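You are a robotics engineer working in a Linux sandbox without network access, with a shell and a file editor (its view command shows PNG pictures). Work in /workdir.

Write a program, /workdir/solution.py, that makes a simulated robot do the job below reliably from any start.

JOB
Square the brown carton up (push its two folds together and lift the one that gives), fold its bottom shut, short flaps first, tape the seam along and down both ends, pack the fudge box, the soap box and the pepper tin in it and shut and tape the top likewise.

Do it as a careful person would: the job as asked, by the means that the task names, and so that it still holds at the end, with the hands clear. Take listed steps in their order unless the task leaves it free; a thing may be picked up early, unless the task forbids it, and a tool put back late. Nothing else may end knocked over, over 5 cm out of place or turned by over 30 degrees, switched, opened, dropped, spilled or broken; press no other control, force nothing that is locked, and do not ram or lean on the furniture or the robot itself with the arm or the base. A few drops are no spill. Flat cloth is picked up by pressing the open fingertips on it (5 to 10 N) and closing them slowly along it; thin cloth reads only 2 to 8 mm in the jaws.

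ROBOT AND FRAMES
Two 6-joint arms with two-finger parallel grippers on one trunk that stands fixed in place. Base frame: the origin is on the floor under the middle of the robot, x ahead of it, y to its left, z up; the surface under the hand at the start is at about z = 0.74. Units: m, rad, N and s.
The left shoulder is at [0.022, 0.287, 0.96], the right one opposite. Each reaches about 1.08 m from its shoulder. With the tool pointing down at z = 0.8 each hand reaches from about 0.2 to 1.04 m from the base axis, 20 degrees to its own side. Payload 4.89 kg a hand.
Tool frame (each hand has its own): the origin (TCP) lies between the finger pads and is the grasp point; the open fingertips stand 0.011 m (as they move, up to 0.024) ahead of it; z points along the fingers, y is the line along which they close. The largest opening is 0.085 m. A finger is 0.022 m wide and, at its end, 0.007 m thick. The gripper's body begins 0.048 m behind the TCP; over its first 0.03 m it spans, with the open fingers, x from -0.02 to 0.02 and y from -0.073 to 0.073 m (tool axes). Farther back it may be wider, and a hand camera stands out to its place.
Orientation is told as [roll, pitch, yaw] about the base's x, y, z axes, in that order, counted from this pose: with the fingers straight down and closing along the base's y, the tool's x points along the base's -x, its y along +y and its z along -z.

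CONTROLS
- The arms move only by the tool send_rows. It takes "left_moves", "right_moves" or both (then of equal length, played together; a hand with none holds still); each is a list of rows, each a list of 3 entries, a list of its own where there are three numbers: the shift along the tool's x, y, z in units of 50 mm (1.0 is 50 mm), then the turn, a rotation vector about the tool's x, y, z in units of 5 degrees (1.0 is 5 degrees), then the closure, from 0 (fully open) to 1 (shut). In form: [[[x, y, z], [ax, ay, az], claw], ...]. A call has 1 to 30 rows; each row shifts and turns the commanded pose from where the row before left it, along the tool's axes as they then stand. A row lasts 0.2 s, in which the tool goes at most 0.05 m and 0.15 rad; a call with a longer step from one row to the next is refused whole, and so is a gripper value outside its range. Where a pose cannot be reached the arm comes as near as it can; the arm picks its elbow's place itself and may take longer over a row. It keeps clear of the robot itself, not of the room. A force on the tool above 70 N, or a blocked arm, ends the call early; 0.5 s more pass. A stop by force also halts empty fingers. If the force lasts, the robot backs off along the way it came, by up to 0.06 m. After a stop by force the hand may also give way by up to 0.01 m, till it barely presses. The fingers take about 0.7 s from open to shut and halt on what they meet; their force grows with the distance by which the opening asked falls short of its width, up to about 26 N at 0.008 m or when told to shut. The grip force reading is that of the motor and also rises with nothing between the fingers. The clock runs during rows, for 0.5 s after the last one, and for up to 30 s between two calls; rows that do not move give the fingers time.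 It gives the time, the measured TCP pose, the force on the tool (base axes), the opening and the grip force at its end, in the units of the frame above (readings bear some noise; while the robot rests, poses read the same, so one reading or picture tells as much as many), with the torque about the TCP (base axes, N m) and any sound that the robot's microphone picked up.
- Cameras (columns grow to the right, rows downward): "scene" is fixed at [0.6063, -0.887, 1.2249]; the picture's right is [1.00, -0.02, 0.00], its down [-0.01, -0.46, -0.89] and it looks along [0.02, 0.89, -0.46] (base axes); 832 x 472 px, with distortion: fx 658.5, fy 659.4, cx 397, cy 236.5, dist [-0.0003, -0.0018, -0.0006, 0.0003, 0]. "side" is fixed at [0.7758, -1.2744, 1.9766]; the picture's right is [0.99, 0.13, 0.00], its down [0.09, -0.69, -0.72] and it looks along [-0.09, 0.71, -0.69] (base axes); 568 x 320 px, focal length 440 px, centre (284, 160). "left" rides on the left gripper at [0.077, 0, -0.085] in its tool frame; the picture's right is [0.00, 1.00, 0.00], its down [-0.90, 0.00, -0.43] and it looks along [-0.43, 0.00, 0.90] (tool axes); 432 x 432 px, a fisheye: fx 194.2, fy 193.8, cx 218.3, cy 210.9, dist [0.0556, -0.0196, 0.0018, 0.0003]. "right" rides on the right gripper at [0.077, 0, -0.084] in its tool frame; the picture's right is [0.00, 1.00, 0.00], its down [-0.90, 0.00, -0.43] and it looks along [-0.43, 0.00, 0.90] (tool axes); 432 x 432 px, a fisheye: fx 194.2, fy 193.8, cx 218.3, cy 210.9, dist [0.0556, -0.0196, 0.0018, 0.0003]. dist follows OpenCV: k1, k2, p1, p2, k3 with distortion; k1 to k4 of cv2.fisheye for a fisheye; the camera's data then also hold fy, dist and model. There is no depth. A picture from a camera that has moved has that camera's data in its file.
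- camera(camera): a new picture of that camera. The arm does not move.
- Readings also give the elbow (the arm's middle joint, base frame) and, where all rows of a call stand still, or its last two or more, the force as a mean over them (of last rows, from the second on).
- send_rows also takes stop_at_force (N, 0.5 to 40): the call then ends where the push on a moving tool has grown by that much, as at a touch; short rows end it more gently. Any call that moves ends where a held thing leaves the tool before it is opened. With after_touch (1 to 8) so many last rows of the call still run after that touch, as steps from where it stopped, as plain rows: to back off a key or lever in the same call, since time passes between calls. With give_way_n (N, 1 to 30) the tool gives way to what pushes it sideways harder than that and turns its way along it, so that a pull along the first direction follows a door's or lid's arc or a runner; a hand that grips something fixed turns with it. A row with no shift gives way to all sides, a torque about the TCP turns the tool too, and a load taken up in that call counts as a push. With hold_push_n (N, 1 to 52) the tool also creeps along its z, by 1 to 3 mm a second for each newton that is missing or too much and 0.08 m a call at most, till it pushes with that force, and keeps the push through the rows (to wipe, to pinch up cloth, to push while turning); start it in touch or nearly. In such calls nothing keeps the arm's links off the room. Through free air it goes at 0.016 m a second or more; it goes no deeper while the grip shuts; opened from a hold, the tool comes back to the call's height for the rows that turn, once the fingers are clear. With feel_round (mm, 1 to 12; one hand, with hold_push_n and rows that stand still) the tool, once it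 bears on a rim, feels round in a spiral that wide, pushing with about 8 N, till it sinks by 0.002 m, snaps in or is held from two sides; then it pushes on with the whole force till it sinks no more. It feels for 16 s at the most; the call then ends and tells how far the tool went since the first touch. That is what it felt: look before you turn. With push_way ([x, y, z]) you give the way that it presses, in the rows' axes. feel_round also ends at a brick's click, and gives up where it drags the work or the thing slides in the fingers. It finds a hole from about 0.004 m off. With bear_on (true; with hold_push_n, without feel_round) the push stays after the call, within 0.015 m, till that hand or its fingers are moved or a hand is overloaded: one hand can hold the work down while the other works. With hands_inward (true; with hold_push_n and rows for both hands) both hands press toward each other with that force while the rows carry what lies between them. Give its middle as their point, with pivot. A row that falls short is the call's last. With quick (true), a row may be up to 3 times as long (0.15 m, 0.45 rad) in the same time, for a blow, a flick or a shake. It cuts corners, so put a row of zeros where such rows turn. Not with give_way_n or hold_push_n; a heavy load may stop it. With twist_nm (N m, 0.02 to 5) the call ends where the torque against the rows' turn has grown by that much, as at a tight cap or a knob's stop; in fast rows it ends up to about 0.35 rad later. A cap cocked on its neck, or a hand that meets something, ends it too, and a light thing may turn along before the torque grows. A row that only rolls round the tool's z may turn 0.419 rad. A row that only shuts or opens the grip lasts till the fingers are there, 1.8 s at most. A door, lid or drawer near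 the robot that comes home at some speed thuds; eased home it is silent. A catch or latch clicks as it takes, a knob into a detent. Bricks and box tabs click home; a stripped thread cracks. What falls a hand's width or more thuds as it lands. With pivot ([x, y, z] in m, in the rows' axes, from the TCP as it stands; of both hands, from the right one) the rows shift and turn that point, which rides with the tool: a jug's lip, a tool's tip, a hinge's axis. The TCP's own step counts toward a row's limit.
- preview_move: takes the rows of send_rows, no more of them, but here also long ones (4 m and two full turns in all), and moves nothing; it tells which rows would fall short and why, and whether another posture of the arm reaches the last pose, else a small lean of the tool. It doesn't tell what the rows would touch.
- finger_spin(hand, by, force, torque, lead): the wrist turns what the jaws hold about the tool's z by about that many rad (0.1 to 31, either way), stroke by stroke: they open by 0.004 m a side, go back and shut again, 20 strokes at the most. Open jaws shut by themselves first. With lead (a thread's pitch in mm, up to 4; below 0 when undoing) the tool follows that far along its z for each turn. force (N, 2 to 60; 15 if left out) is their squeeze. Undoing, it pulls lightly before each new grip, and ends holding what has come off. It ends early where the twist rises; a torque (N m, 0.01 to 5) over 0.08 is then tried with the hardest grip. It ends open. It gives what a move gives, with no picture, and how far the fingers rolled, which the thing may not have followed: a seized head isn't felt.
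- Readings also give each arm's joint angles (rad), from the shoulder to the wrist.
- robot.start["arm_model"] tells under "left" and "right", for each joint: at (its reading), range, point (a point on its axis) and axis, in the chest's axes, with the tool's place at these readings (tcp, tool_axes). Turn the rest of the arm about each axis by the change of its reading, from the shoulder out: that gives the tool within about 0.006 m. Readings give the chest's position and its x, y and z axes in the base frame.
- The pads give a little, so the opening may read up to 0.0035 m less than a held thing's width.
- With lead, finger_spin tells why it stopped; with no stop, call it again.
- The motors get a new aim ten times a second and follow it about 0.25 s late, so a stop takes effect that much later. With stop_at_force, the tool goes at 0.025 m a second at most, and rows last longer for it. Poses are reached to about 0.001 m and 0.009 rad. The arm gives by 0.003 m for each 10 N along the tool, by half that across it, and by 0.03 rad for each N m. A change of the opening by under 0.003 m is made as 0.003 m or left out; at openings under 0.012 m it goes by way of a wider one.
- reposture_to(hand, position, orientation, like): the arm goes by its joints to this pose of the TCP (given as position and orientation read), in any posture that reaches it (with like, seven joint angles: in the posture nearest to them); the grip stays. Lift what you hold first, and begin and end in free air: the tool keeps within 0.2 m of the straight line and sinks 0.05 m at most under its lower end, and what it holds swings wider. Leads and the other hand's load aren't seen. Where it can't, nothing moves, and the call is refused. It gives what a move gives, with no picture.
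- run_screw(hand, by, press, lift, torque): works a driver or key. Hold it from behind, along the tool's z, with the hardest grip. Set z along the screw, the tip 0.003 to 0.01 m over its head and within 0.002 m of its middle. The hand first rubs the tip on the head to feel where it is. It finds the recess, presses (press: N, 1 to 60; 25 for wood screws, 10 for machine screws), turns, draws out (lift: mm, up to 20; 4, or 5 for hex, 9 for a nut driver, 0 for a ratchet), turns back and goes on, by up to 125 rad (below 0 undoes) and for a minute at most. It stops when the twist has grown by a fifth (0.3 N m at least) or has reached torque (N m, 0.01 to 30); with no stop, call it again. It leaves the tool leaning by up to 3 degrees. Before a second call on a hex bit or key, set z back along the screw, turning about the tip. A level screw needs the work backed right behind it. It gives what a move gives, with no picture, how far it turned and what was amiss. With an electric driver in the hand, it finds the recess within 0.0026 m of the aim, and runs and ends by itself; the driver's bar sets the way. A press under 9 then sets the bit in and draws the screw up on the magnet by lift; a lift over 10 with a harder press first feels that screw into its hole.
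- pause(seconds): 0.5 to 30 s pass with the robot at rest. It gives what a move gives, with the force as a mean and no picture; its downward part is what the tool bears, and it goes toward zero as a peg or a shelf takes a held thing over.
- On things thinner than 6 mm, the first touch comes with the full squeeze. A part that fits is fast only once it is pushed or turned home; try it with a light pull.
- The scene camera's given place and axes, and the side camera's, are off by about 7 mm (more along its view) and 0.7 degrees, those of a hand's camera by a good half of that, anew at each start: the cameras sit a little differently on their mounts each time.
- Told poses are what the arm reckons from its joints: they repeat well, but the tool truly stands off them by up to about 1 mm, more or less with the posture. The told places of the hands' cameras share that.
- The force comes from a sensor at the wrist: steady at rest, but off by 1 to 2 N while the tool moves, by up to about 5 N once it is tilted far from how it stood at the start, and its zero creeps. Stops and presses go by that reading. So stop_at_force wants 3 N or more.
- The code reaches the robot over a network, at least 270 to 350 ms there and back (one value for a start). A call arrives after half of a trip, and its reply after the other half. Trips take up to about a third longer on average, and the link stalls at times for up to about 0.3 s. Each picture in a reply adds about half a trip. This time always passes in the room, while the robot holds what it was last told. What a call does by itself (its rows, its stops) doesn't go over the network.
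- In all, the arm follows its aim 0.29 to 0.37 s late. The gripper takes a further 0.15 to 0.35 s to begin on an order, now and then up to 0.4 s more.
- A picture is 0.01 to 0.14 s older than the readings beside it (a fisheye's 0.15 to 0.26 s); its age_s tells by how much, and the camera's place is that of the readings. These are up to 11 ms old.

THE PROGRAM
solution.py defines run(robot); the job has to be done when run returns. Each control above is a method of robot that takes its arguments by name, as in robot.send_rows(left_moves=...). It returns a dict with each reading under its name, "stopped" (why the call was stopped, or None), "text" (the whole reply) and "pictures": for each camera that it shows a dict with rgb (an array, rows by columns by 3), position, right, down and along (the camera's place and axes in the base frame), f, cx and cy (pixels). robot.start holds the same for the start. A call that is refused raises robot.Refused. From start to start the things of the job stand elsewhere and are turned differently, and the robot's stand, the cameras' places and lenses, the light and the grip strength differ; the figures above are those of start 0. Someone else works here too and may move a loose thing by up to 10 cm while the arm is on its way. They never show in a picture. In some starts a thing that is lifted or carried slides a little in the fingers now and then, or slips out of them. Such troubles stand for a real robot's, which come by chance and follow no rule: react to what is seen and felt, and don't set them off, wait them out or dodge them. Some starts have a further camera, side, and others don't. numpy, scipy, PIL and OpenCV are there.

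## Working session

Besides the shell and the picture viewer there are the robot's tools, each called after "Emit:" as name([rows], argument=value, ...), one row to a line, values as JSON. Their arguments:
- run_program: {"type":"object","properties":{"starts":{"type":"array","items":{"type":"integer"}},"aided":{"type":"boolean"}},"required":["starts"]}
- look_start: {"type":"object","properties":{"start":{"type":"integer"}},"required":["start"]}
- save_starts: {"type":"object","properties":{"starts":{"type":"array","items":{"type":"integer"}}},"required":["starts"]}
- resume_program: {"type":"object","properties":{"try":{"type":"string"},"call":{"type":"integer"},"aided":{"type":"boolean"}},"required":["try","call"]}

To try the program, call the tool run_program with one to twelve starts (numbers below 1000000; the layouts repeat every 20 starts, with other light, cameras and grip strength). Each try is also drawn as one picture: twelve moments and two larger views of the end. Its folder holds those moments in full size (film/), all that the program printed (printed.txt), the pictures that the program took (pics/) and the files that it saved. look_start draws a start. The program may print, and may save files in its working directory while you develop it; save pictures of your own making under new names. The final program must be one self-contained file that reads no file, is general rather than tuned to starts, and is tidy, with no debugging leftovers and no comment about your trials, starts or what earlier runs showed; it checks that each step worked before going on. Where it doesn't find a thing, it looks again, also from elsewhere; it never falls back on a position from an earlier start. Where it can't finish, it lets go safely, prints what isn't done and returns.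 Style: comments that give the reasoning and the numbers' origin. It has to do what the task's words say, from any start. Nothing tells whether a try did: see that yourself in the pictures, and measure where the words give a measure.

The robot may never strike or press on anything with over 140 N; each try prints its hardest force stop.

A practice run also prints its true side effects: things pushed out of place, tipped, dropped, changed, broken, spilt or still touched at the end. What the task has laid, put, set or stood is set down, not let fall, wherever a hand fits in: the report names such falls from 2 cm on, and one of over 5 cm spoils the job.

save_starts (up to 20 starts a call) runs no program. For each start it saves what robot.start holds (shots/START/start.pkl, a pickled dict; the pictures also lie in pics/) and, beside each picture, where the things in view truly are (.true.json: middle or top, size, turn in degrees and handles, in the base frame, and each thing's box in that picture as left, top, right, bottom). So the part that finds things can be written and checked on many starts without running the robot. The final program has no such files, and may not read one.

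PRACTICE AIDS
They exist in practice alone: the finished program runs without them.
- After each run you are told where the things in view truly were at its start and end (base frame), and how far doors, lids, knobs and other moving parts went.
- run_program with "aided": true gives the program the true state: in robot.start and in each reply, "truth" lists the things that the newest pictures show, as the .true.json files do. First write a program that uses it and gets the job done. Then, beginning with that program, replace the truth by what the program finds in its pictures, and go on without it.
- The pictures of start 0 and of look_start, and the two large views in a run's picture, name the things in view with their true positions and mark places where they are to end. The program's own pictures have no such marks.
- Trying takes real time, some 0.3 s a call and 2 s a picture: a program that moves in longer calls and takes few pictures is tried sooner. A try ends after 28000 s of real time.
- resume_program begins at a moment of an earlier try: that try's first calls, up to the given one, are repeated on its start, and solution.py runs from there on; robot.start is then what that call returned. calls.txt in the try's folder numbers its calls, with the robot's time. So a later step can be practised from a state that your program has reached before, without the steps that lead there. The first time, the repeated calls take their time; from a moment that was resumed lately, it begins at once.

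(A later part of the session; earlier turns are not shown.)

```bash
cd /workdir && cat src/f_job.py
```

```text
# ------------------------------------------------------------------- the job

class Job:
    def __init__(self, robot):
        self.robot, self.arms = robot, Arms(robot)
        self.mounts = dict.fromkeys(HANDS, np.zeros(6))
        self.wood = self.room = self.flat = self.carton = self.gun_home = self.roller = None
        self.state = State(OPEN, OPEN, True)
        self.feet = dict.fromkeys(GOODS, BOARD)     # the height that each of the goods stands at
        self.slips = {}                             # for a hand that holds something: how that has slid
        self.load, self.clamped = None, False       # the goods in the left hand; the carton between both

    # ---- trying again

    def attempt(self, step, *args, hands=HANDS, tries=4):
        """Does a step. When it has not worked, the hands are freed and it begins anew, with a new look."""
        for number in range(1, tries + 1):
            try:
                return step(*args)
            except (Trouble, self.robot.Refused) as trouble:
                print(f'{step.__name__.replace("_", " ")}, try {number}: {trouble}')
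                self.free_hands(hands)
                if number == tries:
                    raise

    def free_hands(self, hands):
        """Sets down whatever is held, and leaves the hands high over the table."""
        arms = self.arms

        def back_out():
            arms.go(step=0.008, **{hand: shifted(arms.aim[hand], -0.03 * arms.aim[hand][1][:, 2]) for hand in hands})

        def rise():
            arms.go(step=0.02, **{hand: shifted(arms.aim[hand], max(0, TABLE + 0.32 - arms.aim[hand][0][2]) * Z)
                                  for hand in hands})

        def park():
            arms.travel(**{hand: list(self.room.surveying())[-1][hand] for hand in hands})

        for part in (self.release_carton, back_out, rise, self.put_goods_back, self.put_gun_back, park):
            for _ in range(2 if self.room else 0):
                with contextlib.suppress(Trouble, self.robot.Refused):
                    part()
                    break

    # ---- looking

    def look(self, hands=HANDS):
        self.arms.rest()        # a picture is up to 0.26 s older than the pose told with it
        return [View(self.robot.camera(camera=hand)['pictures'][hand], self.mounts[hand], self.wood) for hand in hands]

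    def spots(self, x, y, step=0.006):
        """Places all over a part of the table."""
        own = grid(np.arange(*x, step), np.arange(*y, step), [0])
        return np.c_[to_base(self.room.table, own)[:, :2], np.full(len(own), self.room.table[2])]

    def survey(self):
        """Finds the table, learns how the cameras sit and finds the things."""
        first = self.look()
        table, score, _ = find_table(first)
        if score < 0.4:
            # The table lies ahead and to the right.
            self.arms.travel(left=vantage('left', np.array([0.5, 0.0, TABLE]), 0.45, 15),
                             right=vantage('right', np.array([0.6, -0.4, TABLE]), 0.45, 15))
            raise Trouble('the table is not found')
        series = [first]
        for poses in Room(table).surveying():
            self.arms.travel(**poses)
            series.append(self.look())
        for hand, views in zip(HANDS, zip(*series)):
            self.mounts[hand] = calibrate(views)[0]
        views = series[0] + series[-1]
        table = fit(TABLE_RIM, views, table)[0]
        self.wood = wood_tint(views, table)
        for view in sum(series, []):
            view.wood = self.wood
        room = self.room = Room(table, free_depth(views, table))

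        def in_any_look(name, find, least):
            for views in series[::-1]:
                place, score, _ = find(views)
                if score > least:
                    return place
            raise Trouble(f'the {name} is not found')

        places = np.vstack([self.spots((0.3, 0.7), (0.03, 0.32), 0.008) + [0, 0, yaw] for yaw in span(0.8, 0.05)])
        self.flat = in_any_look('flat carton', lambda views: find_flat(views, places), SURE_FLAT)
        spots = self.spots((0.55, 0.95), (0, 0.45))
        room.gun = in_any_look('tape gun', lambda views: find_gun(views, spots), SURE)
        spots = self.spots((0, 0.4), (0, 0.42))
        for name in GOODS:
            room.goods[name] = in_any_look(name, lambda views: find_goods(name, views[:1], spots), SURE)
            spots = spots[norm(spots[:, :2] - room.goods[name][:2]) > 0.055]
        room.board = find_board(series[-1][:1], room.goods)[0]

    def home_in(self, name, place, find, hover, reach=0.12):
        """Hovers over a thing until a look from there shows it where it was thought to be.

        If it does not show within reach, the hands step back and look farther round.
        """
        wider = 0.12        # a thing may have been moved by 0.1 m
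        for _ in range(5):
            poses = hover(place)
            self.arms.travel(**poses)
            found, sure = find(self.look(list(poses)), place, reach)
            if sure and norm((found - place) * [1, 1, 0.15]) < 0.015:
                return found
            if not sure:
                self.arms.travel(**self.room.watching(spot(place, 0, 0, 0.1), list(poses)))
                found, sure = find(self.look(list(poses)), place, wider)
                wider = 0.3
            place = found if sure else place
        raise Trouble(f'the {name} is not found')

    def find_flat(self, views, near, reach):
        place, score, _ = max(fit(FLAT, views, near), find_flat(views, around(near, reach, 3 * min(reach, 0.12))),
                              key=lambda found: found[1])
        return place, score > SURE_FLAT and norm(place[:2] - near[:2]) < 1.5 * reach

    def find_gun(self, views, near, reach):
        place, score, _ = find_gun(views, around(moved(near, 0.038, 0.01), reach, 0, 0.005))
        return np.r_[place[:2], near[2] + wrap(place[2] - near[2])], score > SURE

    def find_carton(self, views, near, reach):
        place, score, _ = find_carton(self.state, views, near, reach)
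        return place, score > SURE and norm(place[:2] - near[:2]) < 1.5 * reach

    def approach_carton(self, hover):
        # From close by too little of the carton is seen to search for it; there it is only confirmed.
        self.carton = self.home_in('carton', self.carton, self.find_carton, hover, 0.016)

    def watch_carton(self, aside=50):
        """Both hands step back and look at the carton."""
        self.arms.travel(**self.room.watching(spot(self.carton, 0, 0, self.state.top - 0.08), aside=aside))
        return self.look()

    def expect(self, state, complaint):
        """The carton has to look more like a new state than like the one that it was in."""
        old, self.state = self.state, state
        views = self.watch_carton()
        (before, old_score, _), (after, score, _) = (find_carton(s, views, self.carton, 0.12) for s in (old, state))
        if score < old_score:
            self.state, self.carton = old, before
            raise Trouble(complaint)
        require(score > SURE, 'the carton is not found')
        self.carton = after

    def check_slip(self, hand, shape, grip, view=None):
        """Measures how what a hand holds has slid between its pads."""
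        view = (view or self.look([hand])[0]).in_hand(self.arms.pose(hand))
        places = around(self.slips[hand], 0.018, 0.27, 0.002, 0.03)
        far = norm((places - self.slips[hand]) * [1, 1, 0.07])
        slip, score, _ = search(shape.in_hand(grip), [view], places, -4 * far, tries=4)
        require(score > SURE, 'what the hand holds is not seen in it')
        self.slips[hand] = slip

    def holding(self, hand, pose):
        return allowing(pose, self.slips[hand])

    # ---- feeling

    def zeros(self):
        self.arms.rest()
        return {hand: self.arms.force(hand) for hand in HANDS}

    def press(self, hands, force, zeros):
        """Goes down in short steps till each hand bears on what is under it with a force."""
        arms = self.arms
        for _ in range(12):
            missing = {hand: force - (arms.force(hand) - zeros[hand])[2] for hand in hands}
            if max(missing.values()) < 1.5:
                return
            # An arm and the card under it give by about 0.5 mm for a newton.
            arms.go(step=0.003, **{hand: shifted(arms.aim[hand], -Z * np.clip(0.0005 * m, -0.001, 0.003))
                                   for hand, m in missing.items()})
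        raise Trouble('a hand finds nothing to press on')

    def lift_off(self, hands):
        """Fingers that leave a surface open a little, or they would be told to have lost it."""
        arms = self.arms
        goals = {hand: shifted(arms.aim[hand], 0.03 * Z) + (max(0, arms.closure[hand] - 0.08),) for hand in hands}
        for _ in range(3):
            with contextlib.suppress(Lost):
                return arms.go(step=0.008, **goals)

    # ---- squaring up

    def slide_flat(self):
        """Slides the flat carton, if need be, to where there is room for a hand at either fold."""
        arms, room = self.arms, self.room
        for _ in range(4):
            flat = self.flat = self.home_in('flat carton', self.flat, self.find_flat, lambda flat: on_flat(flat, 0.16))
            if min(room.squaring_margins(flat)) > 0:
                return
            goal, margin = best(nearest_first(around(flat, 0.12, 0.5, 0.015, 0.1), flat), room.squaring_margins, 0.008)
            require(margin > -0.005, 'there is no room to square the carton up')
            if norm((goal - flat) * [1, 1, 0.2]) < 0.01:
                return
            zeros = self.zeros()
            arms.go(step=0.025, **on_flat(flat, 0.022))
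            self.press(HANDS, 9, zeros)
            lower = {hand: arms.aim[hand][0] - pose[0] for hand, pose in on_flat(flat, 0).items()}
            ways = [on_flat(place, 0) for place in np.linspace(flat, goal, 6)[1:]]
            arms.go(step=0.005, swing=0.03, **{hand: [shifted(way[hand], lower[hand]) for way in ways] for hand in HANDS})
            self.lift_off(HANDS)
            self.flat = goal
        raise Trouble('the flat carton does not slide')

    def sweep_fold(self, touching, x, start, end):
        angles = np.linspace(start, end, abs(end - start) // 3 + 1)[1:]
        self.arms.play({'right': [raising(touching, x, angle) for angle in angles]})

    def bend_over(self, touching, x, start):
        """The card springs back by about 45 degrees, and by less the longer it is held."""
        self.sweep_fold(touching, x, start, 135)
        self.arms.rest(9)
        self.sweep_fold(touching, x, 135, 96)
        self.arms.shift('right', 0.03 * (x + Z), step=0.005)
        self.arms.shift('right', 0.05 * (x + Z))

    def square_up(self):
        """The hands push the folds together, and the right one lifts its fold, which gives."""
        arms = self.arms
        self.slide_flat()
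        flat = self.flat = self.home_in('flat carton', self.flat, self.find_flat, lambda flat: at_folds(flat, 0.012, 0.12), 0.016)
        x = axes(flat)[0]
        arms.go(step=0.025, **at_folds(flat, 0.012, 0.07))
        require(not arms.go(touch=6, step=0.005, **at_folds(flat, 0.012)), 'a hand has come down on something')
        arms.go(step=0.003, **at_folds(flat, 0.004))
        require(arms.go(touch=5, step=0.002, **at_folds(flat, -0.006)), 'the folds are not felt')
        left, right = arms.aim['left'], arms.aim['right']
        arms.shift('right', -0.026 * x, step=0.003)
        require(arms.force('left') @ x < -10, 'the carton is not between the hands')
        self.sweep_fold(right, x, 3, 45)
        require(abs(arms.force('right') @ x) < 15, 'the fold has not given')
        arms.go(step=0.01, left=leaning_back(left, x))
        self.sweep_fold(right, x, 45, 87)
        arms.shift('left', 0.02 * Z - 0.015 * x, step=0.005)
        arms.shift('left', 0.2 * Z - 0.05 * x)
        arms.travel(**self.room.watching(spot(flat, -0.15, 0, 0.15), ['left']))
        self.bend_over(right, x, 87)
        self.carton = moved(flat, -SHORT_WALL / 2 - 0.005)
        self.true_up()

    def true_up(self):
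        """Measures how far the walls are off square, and bends them over again if they have sprung back."""
        for _ in range(4):
            views = self.watch_carton()
            self.carton, skew, score = find_skew(views, self.carton)
            require(score > SURE, 'the carton has not come up')
            if skew > -4:
                return
            flat = moved(self.carton, SHORT_WALL / 2 - 0.003)
            touching, x = at_folds(flat, 0)['right'], axes(flat)[0]
            start = int(90 + skew - 15)
            self.arms.travel(right=shifted(raising(touching, x, start), 0.05 * (x + Z)) + (HALF_OPEN,))
            self.arms.go(step=0.015, right=raising(touching, x, start))
            self.bend_over(touching, x, start)
        raise Trouble('the carton does not stay square')

    # ---- turning the carton over

    def turn_over(self, wish=None):
        """A quarter turn that brings the carton's near side to the top."""
        before, after = self.state, self.state.turned()
        high = np.hypot(before.level, after.level) + 0.018      # what swings under the middle clears the table
        goal = self.carton if wish is None else wish
        if self.room.landing((self.carton, before.level), goal, after.level, high, 90)[1] < 0.003:
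            self.move_carton(self.room.turning_place(before.level, after.level, high))
        try:
            self.carry(self.carton if wish is None else wish, after, high)
        except Trouble:
            if not self.clamped:
                raise
            self.free_hands(HANDS)      # the look tells on which side it has come to rest
        self.expect(after, 'the carton has not turned over')

    def move_carton(self, wish):
        self.carry(wish, self.state, self.state.level + 0.02)
        self.expect(self.state, '')

    def carry(self, wish, state, high):
        """Both hands clamp the carton by its short walls and set it down near a wished place."""
        arms, room, turned = self.arms, self.room, 90 * (state != self.state)
        self.approach_carton(lambda place: over_walls(place, self.state.top))
        start = self.carton, self.state.level
        place, margin = room.landing(start, wish, state.level, high, turned)
        require(margin > -0.005, 'there is no room to carry the carton')
        ways = room.carrying_plan(start, (place, state.level), high, turned)[0]

        def go(first, last, **options):
            return arms.go(**{hand: way[first:last] for hand, way in ways.items()}, **options)

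        def squeeze():
            right, left = (arms.force(hand) - zeros[hand] for hand in ('right', 'left'))
            return (right - left) @ unit(arms.aim['right'][0] - arms.aim['left'][0]) / 2

        go(0, 1, step=0.025, swing=0.1)
        zeros = self.zeros()
        go(1, 2, step=0.004)
        require(squeeze() > 9, 'the carton is not felt between the hands')
< truncated lines 304-340 >
...  ways = [poses(self.carton, self.state.level, angle) for angle in angles]
        return self.arms.play({hand: [way[hand] for way in ways] for hand in HANDS}, **options)

    def fold_short_flaps(self):
        """Held at 152 degrees for 8 s, they spring back to about 90."""
        arms, level = self.arms, self.state.level
        self.approach_carton(lambda place: on_short_flaps(place, level + 0.08, -25))
        arms.go(step=0.02, **on_short_flaps(self.carton, level, -25))
        require(not self.sweep_flaps(on_short_flaps, -25, 152, touch=18), 'a short flap is blocked')
        arms.rest(8)
        self.sweep_flaps(on_short_flaps, 152, 100)
        arms.go(step=0.015, **on_short_flaps(self.carton, level + 0.01, 70))
        arms.go(step=0.025, **on_short_flaps(self.carton, level + 0.13, 60))
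        self.expect(self.state._replace(upper=SHORTS_IN), 'the short flaps have not stayed in')

    def fold_long_flaps(self):
        """Held shut for 8 s, they stay near enough for one hand to press both down."""
        arms, level = self.arms, self.state.level
        self.approach_carton(lambda place: on_long_flaps(place, level + 0.075, -15))
        arms.go(step=0.02, **on_long_flaps(self.carton, level, -15))
        if self.sweep_flaps(on_long_flaps, -15, 86, touch=15):
            # They jam on the edges of a short flap that stands over 10 degrees proud.
            self.free_hands(HANDS)
            self.fold_short_flaps()
            raise Trouble('a long flap is blocked')
        self.sweep_flaps(on_long_flaps, 86, 92)
        arms.rest(8)
        self.sweep_flaps(on_long_flaps, 92, 40)
        arms.go(step=0.025, **on_long_flaps(self.carton, level + 0.09, 20))
        self.expect(self.state._replace(upper=AJAR), 'the long flaps have not stayed in')

    # ---- the tape

    def check_gun(self):
        self.check_slip('right', GUN, (GUN_GRIP[0] + GUN_MID * Z, GUN_GRIP[1]))

    def spy_gun(self):
        self.room.gun = self.home_in('tape gun', self.room.gun, self.find_gun,
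                                     lambda gun: {'right': on_gun(gun, 0.12) + (0.4,)})
        return self.room.gun

    def take_gun(self):
        arms, gun = self.arms, self.spy_gun()
        zero = arms.force('right')
        arms.go(step=0.025, right=on_gun(gun, 0.05))
        require(not arms.go(touch=8, step=0.005, right=on_gun(gun)), 'the hand has come down on the tape gun')
        seen, sure = self.find_gun(self.look(['right']), gun, 0.03)
        require(sure and norm((seen - gun) * [1, 1, 0.06]) < 0.01, 'the tape gun is not between the fingers')
        arms.grip('right', 1)
        self.slips['right'] = np.zeros(3)
        if self.gun_home is None:
            self.gun_home = gun
        require(0.015 < arms.opening('right') < 0.028, "the tape gun's handle is not in the jaws")
        arms.shift('right', 0.04 * Z, step=0.01)
        arms.shift('right', 0.16 * Z, step=0.025)
        require((zero - self.zeros()['right'])[2] > 3, 'the tape gun has not come up')

    def put_gun_back(self):
        arms, home = self.arms, self.gun_home
        if 'right' not in self.slips:
            return
        if arms.opening('right') > 0.012:
            arms.travel(step=0.03, swing=0.08, right=self.holding('right', on_gun(home, 0.2)))
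            for above in (0.1, 0.03):
                with contextlib.suppress(Trouble):
                    self.check_gun()
                arms.go(step=0.02, swing=0.08, right=self.holding('right', on_gun(home, above)))
            arms.go(touch=6, step=0.003, right=self.holding('right', on_gun(home, -0.012)))
            self.room.gun = home
        arms.grip('right', 0.4)
        del self.slips['right']
        arms.shift('right', 0.05 * Z, step=0.015)
        arms.shift('right', 0.07 * Z)

    def return_gun(self):
        """The gun has to end where it was taken from, also if it has been dropped."""
        for _ in range(2):
            self.put_gun_back()
            off = self.spy_gun() - self.gun_home
            if norm(off[:2]) < 0.025 and abs(wrap(off[2])) < 0.25:
                self.gun_home = None
                return
            self.take_gun()
        raise Trouble('the tape gun is not in its place')

    def move_roller(self, *way, step=0.005, swing=0.04):
        self.roller = way[-1]
        poses = [self.holding('right', rolling(self.carton, self.state.level, *point)) for point in way]
        self.arms.go(step=step, swing=swing, right=poses)

    def land(self, point, normal, force):
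        """Sets the roller on a face. Gives a function that rolls it on through points with that force."""
        normal = np.array(normal, float)
        x = axes(self.carton)[0]
        self.move_roller(np.r_[point[:2] + AIR * normal, point[2]], step=0.01)
        self.check_gun()
        zero, off = self.arms.force('right'), AIR       # off learns by force where the face truly is

        def roll(*points):
            nonlocal off
            for *axle, nose in points:
                self.move_roller(np.r_[axle + off * normal - force * give(nose) @ normal, nose])
                felt = (self.arms.force('right') - zero) @ np.c_[x, Z]
                off += np.clip(0.7 * (felt @ normal - force) * (normal @ give(nose) @ normal), -0.003, 0.003)
                require(abs(felt @ normal[::-1]) < 6, 'the roller is caught')
            return felt @ normal

        require(any(roll(point) > force - 1.8 for _ in range(10)), 'the roller finds no card')
        return roll

    def lay_tape(self):
        arms, place, level = self.arms, self.carton, self.state.level
        self.land(UP_THE_END[0], (1, 0), 6.5)(*UP_THE_END[1:])
        self.move_roller(*[(x, z, NOSE_START) for x, z in ROUND_THE_EDGE])
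        roll = self.land(ONTO_THE_TOP[0], (0, 1), 8)
        roll(*ONTO_THE_TOP[1:])
        # The first 60 mm of tape hold the flaps while the left hand changes sides.
        self.state = self.state._replace(upper=SHUT)
        self.lift_off(['left'])
        arms.go(step=0.02, left=out_of_the_way(place, level))
        roll(ONTO_THE_TOP[-1], *ALONG_THE_TOP)
        arms.go(step=0.02, left=beside_tape(place, level, 0.03))
        zeros = self.zeros()
        arms.go(step=0.008, left=beside_tape(place, level, 0.003))
        self.press(['left'], 17, zeros)
        self.move_roller(*[(-x, z, NOSE_END) for x, z in ROUND_THE_EDGE[::-1]])
        roll = self.land(DOWN_THE_END[0], (-1, 0), 6.5)
        roll(*DOWN_THE_END[1:])
        # Tipping the gun brings its blade onto the tape, which parts with a snap.
        arms.heard = ''
        for nose in range(NOSE_END - 8, NOSE_CUT - 1, -3):
            roll((-WALL_X, LEG_Z, nose))
            if 'snap' in arms.heard:
                return
        raise Trouble('the tape is not cut')

    def leave_seam(self):
        """From anywhere on the roller's way, the gun goes back over the carton, past the left hand."""
        x, z, nose = self.roller
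        out = np.clip(x * 1.25, -0.16, 0.19) if z < TOP_Z - 0.01 else x
        with contextlib.suppress(Lost):
            self.move_roller((out, z + 0.015 * (out == x), nose), step=0.006)
        self.lift_off(['left'])
        self.arms.go(step=0.02, left=out_of_the_way(self.carton, self.state.level))
        way = [(out, 0.1, nose)] + [(0, 0.1, 0)] * bool(out < 0) + [(0.19, 0.1, NOSE_START)]
        for _ in range(2):
            with contextlib.suppress(Lost):
                return self.move_roller(*way, step=0.025, swing=0.08)

    def tape(self):
        """The left hand holds the flaps down; the gun rolls up the right end, along and down the left end."""
        arms, level, shut = self.arms, self.state.level, self.state._replace(upper=SHUT)
        self.approach_carton(lambda place: {'left': astride(place, level, 0.12)})
        zeros = self.zeros()
        arms.go(step=0.01, left=astride(self.carton, level, 0.006))
        self.press(['left'], 17, zeros)
        self.attempt(self.take_gun, hands=['right'])
        self.press(['left'], 17, zeros)
        self.carton, score, _ = find_carton(shut, self.look(['left']), self.carton, 0.008)
        require(score > SURE, 'the flaps are not shut under the hand')
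        arms.travel(step=0.03, swing=0.08, right=rolling(self.carton, level, 0.19, 0.06, NOSE_START))
        self.move_roller((0.18, LEG_Z, NOSE_START), step=0.015)
        try:
            self.check_gun()
            self.lay_tape()
        finally:
            self.leave_seam()
        arms.shift('left', 0.06 * Z)
        self.attempt(self.return_gun, hands=['right'])
        views = self.watch_carton(aside=90)
        self.carton = find_carton(shut, views, self.carton, 0.12)[0]
        require(min(taped_shares(views, self.carton, level)) > 0.8, 'the tape does not cover the seam and both ends')

    # ---- packing

    def find_goods(self, name, views, near, reach):
        """Looks on the board, on the table and in the carton, and notes what the thing stands on."""
        spots = around(near, reach, 0, 0.005)
        for other, place in self.room.goods.items():
            if other != name:
                spots = spots[norm(spots[:, :2] - place[:2]) > 0.05]
        own = np.abs(to_own(self.carton, to_base(spots, np.zeros(3)))[:, :2])
        inside = np.all(own < [HALF_LENGTH, HALF_WIDTH], 1)
        options = [(BOARD, ~inside), (0, ~inside), (FLOOR, inside), (PACKING[name][1], inside)]
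        found = {foot: find_goods(name, views, spots[where], foot) for foot, where in options if where.any()}
        foot = max(found, key=lambda foot: found[foot][1] + 0.05 * (foot == self.feet[name]))
        place, score, _ = found[foot]
        place[2] = near[2] + wrap(place[2] - near[2], np.pi) * (name != 'pepper tin')
        if score > SURE:
            self.room.goods[name], self.feet[name] = place, foot
        return place, score > SURE

    def check_goods(self, name, view=None):
        self.check_slip('left', lid_shape(name), on_goods(name, np.zeros(3), -TABLE), view)

    def pick(self, name):
        arms, room = self.arms, self.room

        def way(place):
            return room.way_to_pick(name, place, self.feet[name], self.carton)

        def hover(place):
            return {'left': on_goods(name, way(place)[0], 0.13) + (0,)}

        def find(views, near, reach):
            return self.find_goods(name, views, near, reach)

        arms.travel(left=shifted(hover(room.goods[name])['left'], (CARRY_HEIGHT - 0.13) * Z))
        place, aside = way(self.home_in(name, room.goods[name], find, hover))
        foot = self.feet[name]
        arms.travel(step=0.025, left=on_goods(name, place, foot + 0.055, aside))
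        require(not arms.go(touch=6, step=0.005, left=on_goods(name, place, foot, aside)),
                f'the hand has come down on the {name}')
        seen, sure = find(self.look(['left']), place, 0.02)
        require(sure and norm((seen - place) * [1, 1, 0.05]) < 0.008, f'the {name} is not between the fingers')
        arms.grip('left', 1)
        self.load, self.slips['left'], room.goods[name] = name, np.zeros(3), place
        require(abs(arms.opening('left') - GOODS[name][1][1]) < 0.006, f'the {name} is not in the jaws')
        arms.shift('left', 0.03 * Z, step=0.01)
        arms.go(step=0.025, left=on_goods(name, place, CARRY_HEIGHT))

    def set_down(self, place, foot):
        """Lowers the held goods till they stand, and lets go."""
        arms, name = self.arms, self.load

        def at(height):
            return self.holding('left', on_goods(name, place, height))

        touched = arms.go(touch=5, step=0.005, left=at(foot + 0.012)) or arms.go(touch=4, step=0.002, left=at(foot - 0.015))
        # It may have slid down in the fingers by as much as the pads reach over it.
        require(touched and arms.aim['left'][0][2] - at(foot)[0][2] < 0.02, f'the {name} has not come to stand')
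        arms.grip('left', 0)
        self.load, self.room.goods[name], self.feet[name] = None, place, foot
        arms.go(step=0.02, left=on_goods(name, place, CARRY_HEIGHT))

    def put_goods_back(self):
        arms, name = self.arms, self.load
        if name and arms.opening('left') > 0.02:
            place = self.room.goods[name]
            arms.travel(step=0.03, swing=0.1, left=on_goods(name, place, CARRY_HEIGHT))
            self.set_down(place, self.feet[name])
        self.load = None

    def pack(self, name):
        arms = self.arms
        self.pick(name)
        for _ in range(3):
            arms.travel(step=0.03, swing=0.1, left=on_goods(name, packed(name, self.carton), CARRY_HEIGHT))
            views, thought = self.look(), self.carton
            self.carton, sure = self.find_carton(views, thought, 0.12)
            require(sure, 'the carton is not found')
            if norm((self.carton - thought) * [1, 1, 0.15]) < 0.015:
                break
        self.check_goods(name, views[0])
        require(abs(self.slips['left'][2]) < 0.12, f'the {name} has turned in the fingers')
        goal = packed(name, self.carton)
        self.set_down(goal, PACKING[name][1])
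        views = self.look()
        self.carton = self.find_carton(views, self.carton, 0.12)[0]
        place, sure = self.find_goods(name, views[:1], goal, 0.04)
        # The short flaps pass the stack with 11 mm to spare.
        off = norm(place[:2] - packed(name, self.carton)[:2]) + GOODS[name][1][0] / 2 * abs(place[2] - goal[2])
        require(sure and off < 0.01, f'the {name} is not in its place')
        del self.room.goods[name]

    # ---- the whole

    def shut_and_tape(self):
        for step in (self.make_room, self.fold_short_flaps, self.fold_long_flaps):
            self.attempt(step)
        self.attempt(self.tape, tries=3)

    def close_bottom(self):
        self.attempt(self.turn_over, self.room.work_place(OPEN))
        self.shut_and_tape()

    def stand_upright(self):
        self.attempt(self.turn_over)
        self.attempt(self.turn_over, self.room.work_place(SHUT))
        self.attempt(self.make_room)

    def stages(self):
        """What is to be done, in its order."""
        return [('finding the things', lambda: self.attempt(self.survey)),
                ('squaring the carton up', lambda: self.attempt(self.square_up)),
                ('shutting and taping its bottom', self.close_bottom),
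                ('standing it on its bottom', self.stand_upright),
                *[(f'packing the {name}', lambda name=name: self.attempt(self.pack, name, tries=6))
                  for name in PACKING],
                ('shutting and taping its top', self.shut_and_tape)]


def run(robot):
    job = Job(robot)
    stages = job.stages()
    try:
        while stages:
            stages[0][1]()
            del stages[0]
        print('The carton is packed and taped shut.')
    except (Trouble, robot.Refused) as trouble:
        job.free_hands(HANDS)
        print(f'Stopped, because {trouble}. Not done: {", ".join(name for name, _ in stages)}.')
```

```bash
cd /workdir && sed -n 300,342p src/f_job.py; cat src/a_geometry.py src/b_motion.py
```

```text
        go(0, 1, step=0.025, swing=0.1)
        zeros = self.zeros()
        go(1, 2, step=0.004)
        require(squeeze() > 9, 'the carton is not felt between the hands')
        self.clamped = True
        go(2, 3, step=0.01)
        go(3, 13, step=0.012, swing=0.07)
        require(squeeze() > 6, 'the carton has left the hands')
        go(13, 14, step=0.01)
        self.release_carton()
        self.carton = place
        arms.go(step=0.025, swing=0.1, **over_walls(place, state.top))

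    def release_carton(self):
        """Lowers a clamped carton till the table takes it, and parts the hands."""
        arms = self.arms
        if self.clamped:
            low = min(arms.aim[hand][0][2] for hand in HANDS) - TABLE - 0.045
            arms.go(touch=4, step=0.003, **{hand: shifted(arms.aim[hand], -low * Z) for hand in HANDS})
            self.clamped = False
            left, right = (arms.aim[hand][0] for hand in HANDS)
            self.carton = np.r_[(left + right)[:2] / 2, np.arctan2(*(right - left)[1::-1])]
            arms.go(step=0.005, **{hand: shifted(arms.aim[hand], 0.03 * s * axes(self.carton)[0])
                                   for hand, s in SIDE.items()})

    def make_room(self):
        """Brings the carton to where the arms have room for the flaps and the tape."""
        for _ in range(3):
            if min(self.room.work_margins(self.carton, self.state.lower)) > 0.003:
                return
            goal = self.room.work_place(self.state.lower)
            if norm((goal - self.carton) * [1, 1, 0.2]) < 0.015:
                return
            self.move_carton(goal)
        raise Trouble('the carton does not come to its place')

    # ---- the flaps

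    def sweep_flaps(self, poses, start, end, **options):
        angles = np.linspace(start, end, abs(end - start) // 6 + 2)[1:]
        ways = [poses(self.carton, self.state.level, angle) for angle in angles]
        return self.arms.play({hand: [way[hand] for way in ways] for hand in HANDS}, **options)

import collections
import contextlib
import copy
import itertools

import cv2
import numpy as np
from scipy.optimize import least_squares
from scipy.spatial.transform import Rotation

# ------------------------------------------------------------------ geometry
# Metres, radians and newtons, except where a name or comment says degrees.
# A place on the table is (x, y, yaw). A tool pose is (position, rotation matrix).

EX, EY, Z = np.eye(3)
HANDS = ('left', 'right')
SIDE = {'left': -1, 'right': 1}     # the end of the carton's x axis at which a hand works
TABLE = 0.74
rad, deg = np.radians, np.degrees


class Trouble(Exception):
    """A step has not worked."""


class Lost(Trouble):
    """Something has left a hand."""


def require(condition, complaint):
    if not condition:
        raise Trouble(complaint)


def norm(v):
    return np.linalg.norm(v, axis=-1)


def unit(v):
    v = np.asarray(v, float)
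    return v / norm(v)[..., None]


def wrap(angle, period=2 * np.pi):
    return (angle + period / 2) % period - period / 2


def turn(vector):
    return Rotation.from_rotvec(vector).as_matrix()


def rotvec(matrix):
    return Rotation.from_matrix(matrix).as_rotvec()


def tool(z, x):
    """The rotation whose z axis is z and whose x axis is as near to x as can be."""
    z = unit(z)
    x = unit(x - z * (z @ x))
    return np.c_[x, np.cross(z, x), z]


def lean(towards, degrees):
    """The upward direction, leant towards a level direction."""
    return np.cos(rad(degrees)) * Z + np.sin(rad(degrees)) * towards


def axes(place):
    c, s = np.cos(place[2]), np.sin(place[2])
    return np.array([c, s, 0.0]), np.array([-s, c, 0.0])


def spot(place, x=0.0, y=0.0, height=0.0):
    """The point at (x, y) in a place's own axes and at a height over the table."""
    ax, ay = axes(place)
    return np.array([place[0], place[1], TABLE + height]) + x * ax + y * ay


def moved(place, x=0.0, y=0.0, yaw=0.0):
    return np.r_[spot(place, x, y)[:2], place[2] + yaw]


def to_base(places, points):
    """Points in a place's axes (z from the table up), in the base frame; broadcasts."""
    places = np.asarray(places)
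    c, s = np.cos(places[..., 2]), np.sin(places[..., 2])
    x, y, z = np.moveaxis(points, -1, 0)
    x, y = places[..., 0] + c * x - s * y, places[..., 1] + s * x + c * y
    return np.stack(np.broadcast_arrays(x, y, z + TABLE), -1)


def to_own(place, points):
    return (points - spot(place)) @ np.array([*axes(place), Z]).T


def grid(*ranges):
    return np.array(list(itertools.product(*ranges)), float)


def span(reach, step):
    n = int(round(reach / step))
    return np.arange(-n, n + 1) * step


# ---------------------------------------------------------------- kinematics
# The lengths and joint ranges are those of robot.start['arm_model'], in closed form.

UPPER_ARM, FOREARM, WRIST_ASIDE, WRIST_AHEAD, HAND = 0.425, 0.392, 0.134, 0.1, 0.2421
SHOULDER = {'left': np.array([0.06, 0.42, 0.96]), 'right': np.array([0.06, -0.42, 0.96])}
JOINT_MIN = np.array([-2.967, -1.658, 0.035, -1.152, -2.967, -3.054])
JOINT_MAX = np.array([2.967, 1.955, 2.862, 4.765, 2.967, 3.054])
CAMERA = np.array([0.077, 0, -0.085])       # in the tool frame


def links(hand, q):
    """The tool's pose, the four joints from the elbow out, and the axes of the arm's plane."""
    s = SIDE[hand]
    out, aside = axes((0, 0, s * q[0]))
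    aside = s * aside

    def tilted(angle):
        return np.sin(angle) * out + np.cos(angle) * Z

    elbow = SHOULDER[hand] + UPPER_ARM * tilted(q[1])
    wrist1 = elbow + FOREARM * tilted(q[1] + q[2])
    pitch = q[1] + q[2] - q[3]
    ahead = tilted(pitch + np.pi / 2)
    wrist2 = wrist1 + WRIST_ASIDE * aside
    wrist3 = wrist2 + WRIST_AHEAD * ahead
    z = np.sin(q[4]) * tilted(pitch + np.pi) + np.cos(q[4]) * aside
    x = -ahead * np.cos(q[5]) - s * np.cross(z, ahead) * np.sin(q[5])
    return (wrist3 + HAND * z, np.c_[x, np.cross(z, x), z]), (elbow, wrist1, wrist2, wrist3), aside


def joints(hand, pose):
    """The joint angles for a pose in the arm's usual posture, or None if it is out of reach."""
    s, (x, _, z) = SIDE[hand], pose[1].T
    v = pose[0] - HAND * z - SHOULDER[hand]
    if norm(v[:2]) < WRIST_ASIDE + 0.05:
        return None
    heading = np.arctan2(v[1], v[0]) - s * np.arcsin(WRIST_ASIDE / norm(v[:2]))
    out, aside = axes((0, 0, heading))
    pitch = np.arctan2(-z @ out, -z[2])
    ahead = np.cos(pitch) * out - np.sin(pitch) * Z
    v = v - WRIST_AHEAD * ahead
    cosine = ((v @ out) ** 2 + v[2] ** 2 - UPPER_ARM ** 2 - FOREARM ** 2) / (2 * UPPER_ARM * FOREARM)
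    if abs(cosine) > 1:
        return None
    q2 = np.arccos(cosine)
    q1 = np.arctan2(v @ out, v[2]) - np.arctan2(FOREARM * np.sin(q2), UPPER_ARM + FOREARM * cosine)
    q = np.array([s * heading, q1, q2, q1 + q2 - pitch, np.arccos(s * z @ aside),
                  np.arctan2(-s * np.cross(z, ahead) @ x, -ahead @ x)])
    return q if np.all((q > JOINT_MIN) & (q < JOINT_MAX)) else None


def balls(hand, q):
    """The arm, the gripper's body and its camera as rows of x, y, z and radius."""
    (p, r), (elbow, wrist1, wrist2, wrist3), aside = links(hand, q)
    rods = [(SHOULDER[hand] + 0.138 * aside, elbow + 0.138 * aside, 0.06, 6), (elbow + 0.07 * aside, elbow, 0.06, 2),
            (elbow, wrist1, 0.045, 9), (wrist1 - 0.02 * aside, wrist2, 0.047, 4), (wrist2, wrist3, 0.047, 3),
            (wrist3 - 0.02 * r[:, 2], p - 0.11 * r[:, 2], 0.045, 5), (p + r @ CAMERA, p + r @ CAMERA, 0.025, 1),
            (p + r @ [0, -0.045, -0.06], p + r @ [0, 0.045, -0.06], 0.025, 3)]
    return np.vstack([np.c_[np.linspace(a, b, n), np.full(n, radius)] for a, b, radius, n in rods])


def fingers(pose):
    """The fingers as balls; shut, unless the pose tells their closure."""
    half = 0.0425 * (1 - (pose[2] if len(pose) > 2 else 1))
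    parts = np.array([[0, s * (half + out), z, radius] for s in (-1, 1) for out, z, radius
                      in ((0.002, 0.009, 0.011), (0.008, -0.015, 0.011), (0.012, -0.035, 0.018))])
    return np.c_[pose[0] + parts[:, :3] @ pose[1].T, parts[:, 3]]


def gap(a, b):
    return (norm(a[:, None, :3] - b[None, :, :3]) - a[:, None, 3] - b[None, :, 3]).min()


def gap_to_blocks(body, place, blocks):
    """From some balls to blocks, given by two corners in a place's axes."""
    p = to_own(place, body[:, :3])[:, None]
    low, high = np.array(blocks, float).transpose(1, 0, 2)
    return (norm(np.maximum(np.maximum(low - p, p - high), 0)) - body[:, 3:]).min()


def between(a, b, share):
    return a[0] + (b[0] - a[0]) * share, a[1] @ turn(rotvec(a[1].T @ b[1]) * share)


def shifted(pose, by):
    return (pose[0] + by,) + tuple(pose[1:])


def apart(a, b, step, swing):
    """How many rows it takes from one pose to another."""
    return max(norm(b[0] - a[0]) / step, norm(rotvec(a[1].T @ b[1])) / swing)


# -------------------------------------------------------------------- motion
# A waypoint is (position, rotation) or (position, rotation, closure).

class Arms:
    def __init__(self, robot):
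        self.robot, self.reply = robot, robot.start
        self.aim = {hand: self.pose(hand) for hand in HANDS}
        self.closure = {hand: 0.0 for hand in HANDS}
        self.heard = ''

    def pose(self, hand):
        angles = self.reply[hand + '_orientation']
        return (np.array(self.reply[hand + '_position'], float),
                Rotation.from_euler('xyz', angles).as_matrix() @ np.diag([-1.0, 1, -1]))

    def force(self, hand):
        return np.array(self.reply[hand + '_ft_force'], float)

    def opening(self, hand):
        return self.reply[hand + '_opening']

    def rest(self, seconds=0.5):
        self.reply = self.robot.pause(seconds=seconds)

    def play(self, paths, touch=None):
        """Sends waypoints, one row each. With touch (N), tells whether something was touched."""
        count = max(map(len, paths.values()))
        for first in range(0, count, 30):
            call = {'stop_at_force': touch} if touch else {}
            for hand, path in paths.items():
                rows = call[hand + '_moves'] = []
                for k in range(first, min(first + 30, count)):
                    point, (p, r) = path[min(k, len(path) - 1)], self.aim[hand]
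                    if len(point) > 2:
                        self.closure[hand] = float(point[2])
                    rows.append([(r.T @ (point[0] - p) / 0.05).tolist(),
                                 (deg(rotvec(r.T @ point[1])) / 5).tolist(), self.closure[hand]])
                    self.aim[hand] = tuple(point[:2])
            self.reply = self.robot.send_rows(**call)
            text, stopped = self.reply['text'], self.reply['stopped']
            self.heard += ' '.join(line for line in text.split('\n') if 'heard' in line)
            if stopped or 'out of reach' in text:
                # A stop makes the measured pose the commanded one, in both arms.
                for hand in HANDS if stopped else paths:
                    self.aim[hand] = self.pose(hand)
                if 'left the tool' in str(stopped):
                    raise Lost('what the hand held has left it')
                require(touch and stopped and 'limit' not in stopped, f'a move ended early ({stopped or "out of reach"})')
                return True
        return False

    def go(self, step=0.04, swing=0.13, touch=None, **routes):
        """Straight lines through waypoints, both hands in time with each other."""
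        routes = {hand: route if isinstance(route, list) else [route] for hand, route in routes.items()}
        here, paths = dict(self.aim), {hand: [] for hand in routes}
        for k in range(max(map(len, routes.values()))):
            there = {hand: route[min(k, len(route) - 1)] for hand, route in routes.items()}
            n = int(max(apart(here[hand], there[hand], step, swing) for hand in routes)) + 1
            for hand in routes:
                paths[hand] += [between(here[hand], there[hand], (i + 1) / n) + tuple(there[hand][2:])
                                for i in range(n)]
            here = there
        return self.play(paths, touch)

    def shift(self, hand, by, **options):
        return self.go(**{hand: shifted(self.aim[hand], by)}, **options)

    def grip(self, hand, closure):
        self.play({hand: [self.aim[hand] + (closure,)]})

    def travel(self, step=0.04, swing=0.13, **goals):
        """Goes joint by joint, so that the last joint turns the way round that its range allows."""
        ends = {hand: (joints(hand, self.aim[hand]), joints(hand, goal)) for hand, goal in goals.items()}
        require(all(q is not None for pair in ends.values() for q in pair), 'a place is out of reach')
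        n, over = 2, 2.0
        while over > 1:
            paths = {hand: [links(hand, q)[0] + tuple(goals[hand][2:]) for q in np.linspace(*pair, n + 1)]
                     for hand, pair in ends.items()}
            over = max(apart(a, b, step, swing) for path in paths.values() for a, b in zip(path, path[1:]))
            n = max(n + 1, int(n * over))
        poses = [{**self.aim, **dict(zip(paths, step))} for step in zip(*paths.values())]
        angles = ([(hand, joints(hand, pose[hand])) for hand in HANDS] for pose in poses)
        gaps = [gap(*(balls(*arm) for arm in arms)) for arms in angles if all(q is not None for _, q in arms)]
        require(min(gaps, default=1) >= min([0.015] + gaps[:1]), 'the arms would meet')
        self.play({hand: path[1:] for hand, path in paths.items()})
```

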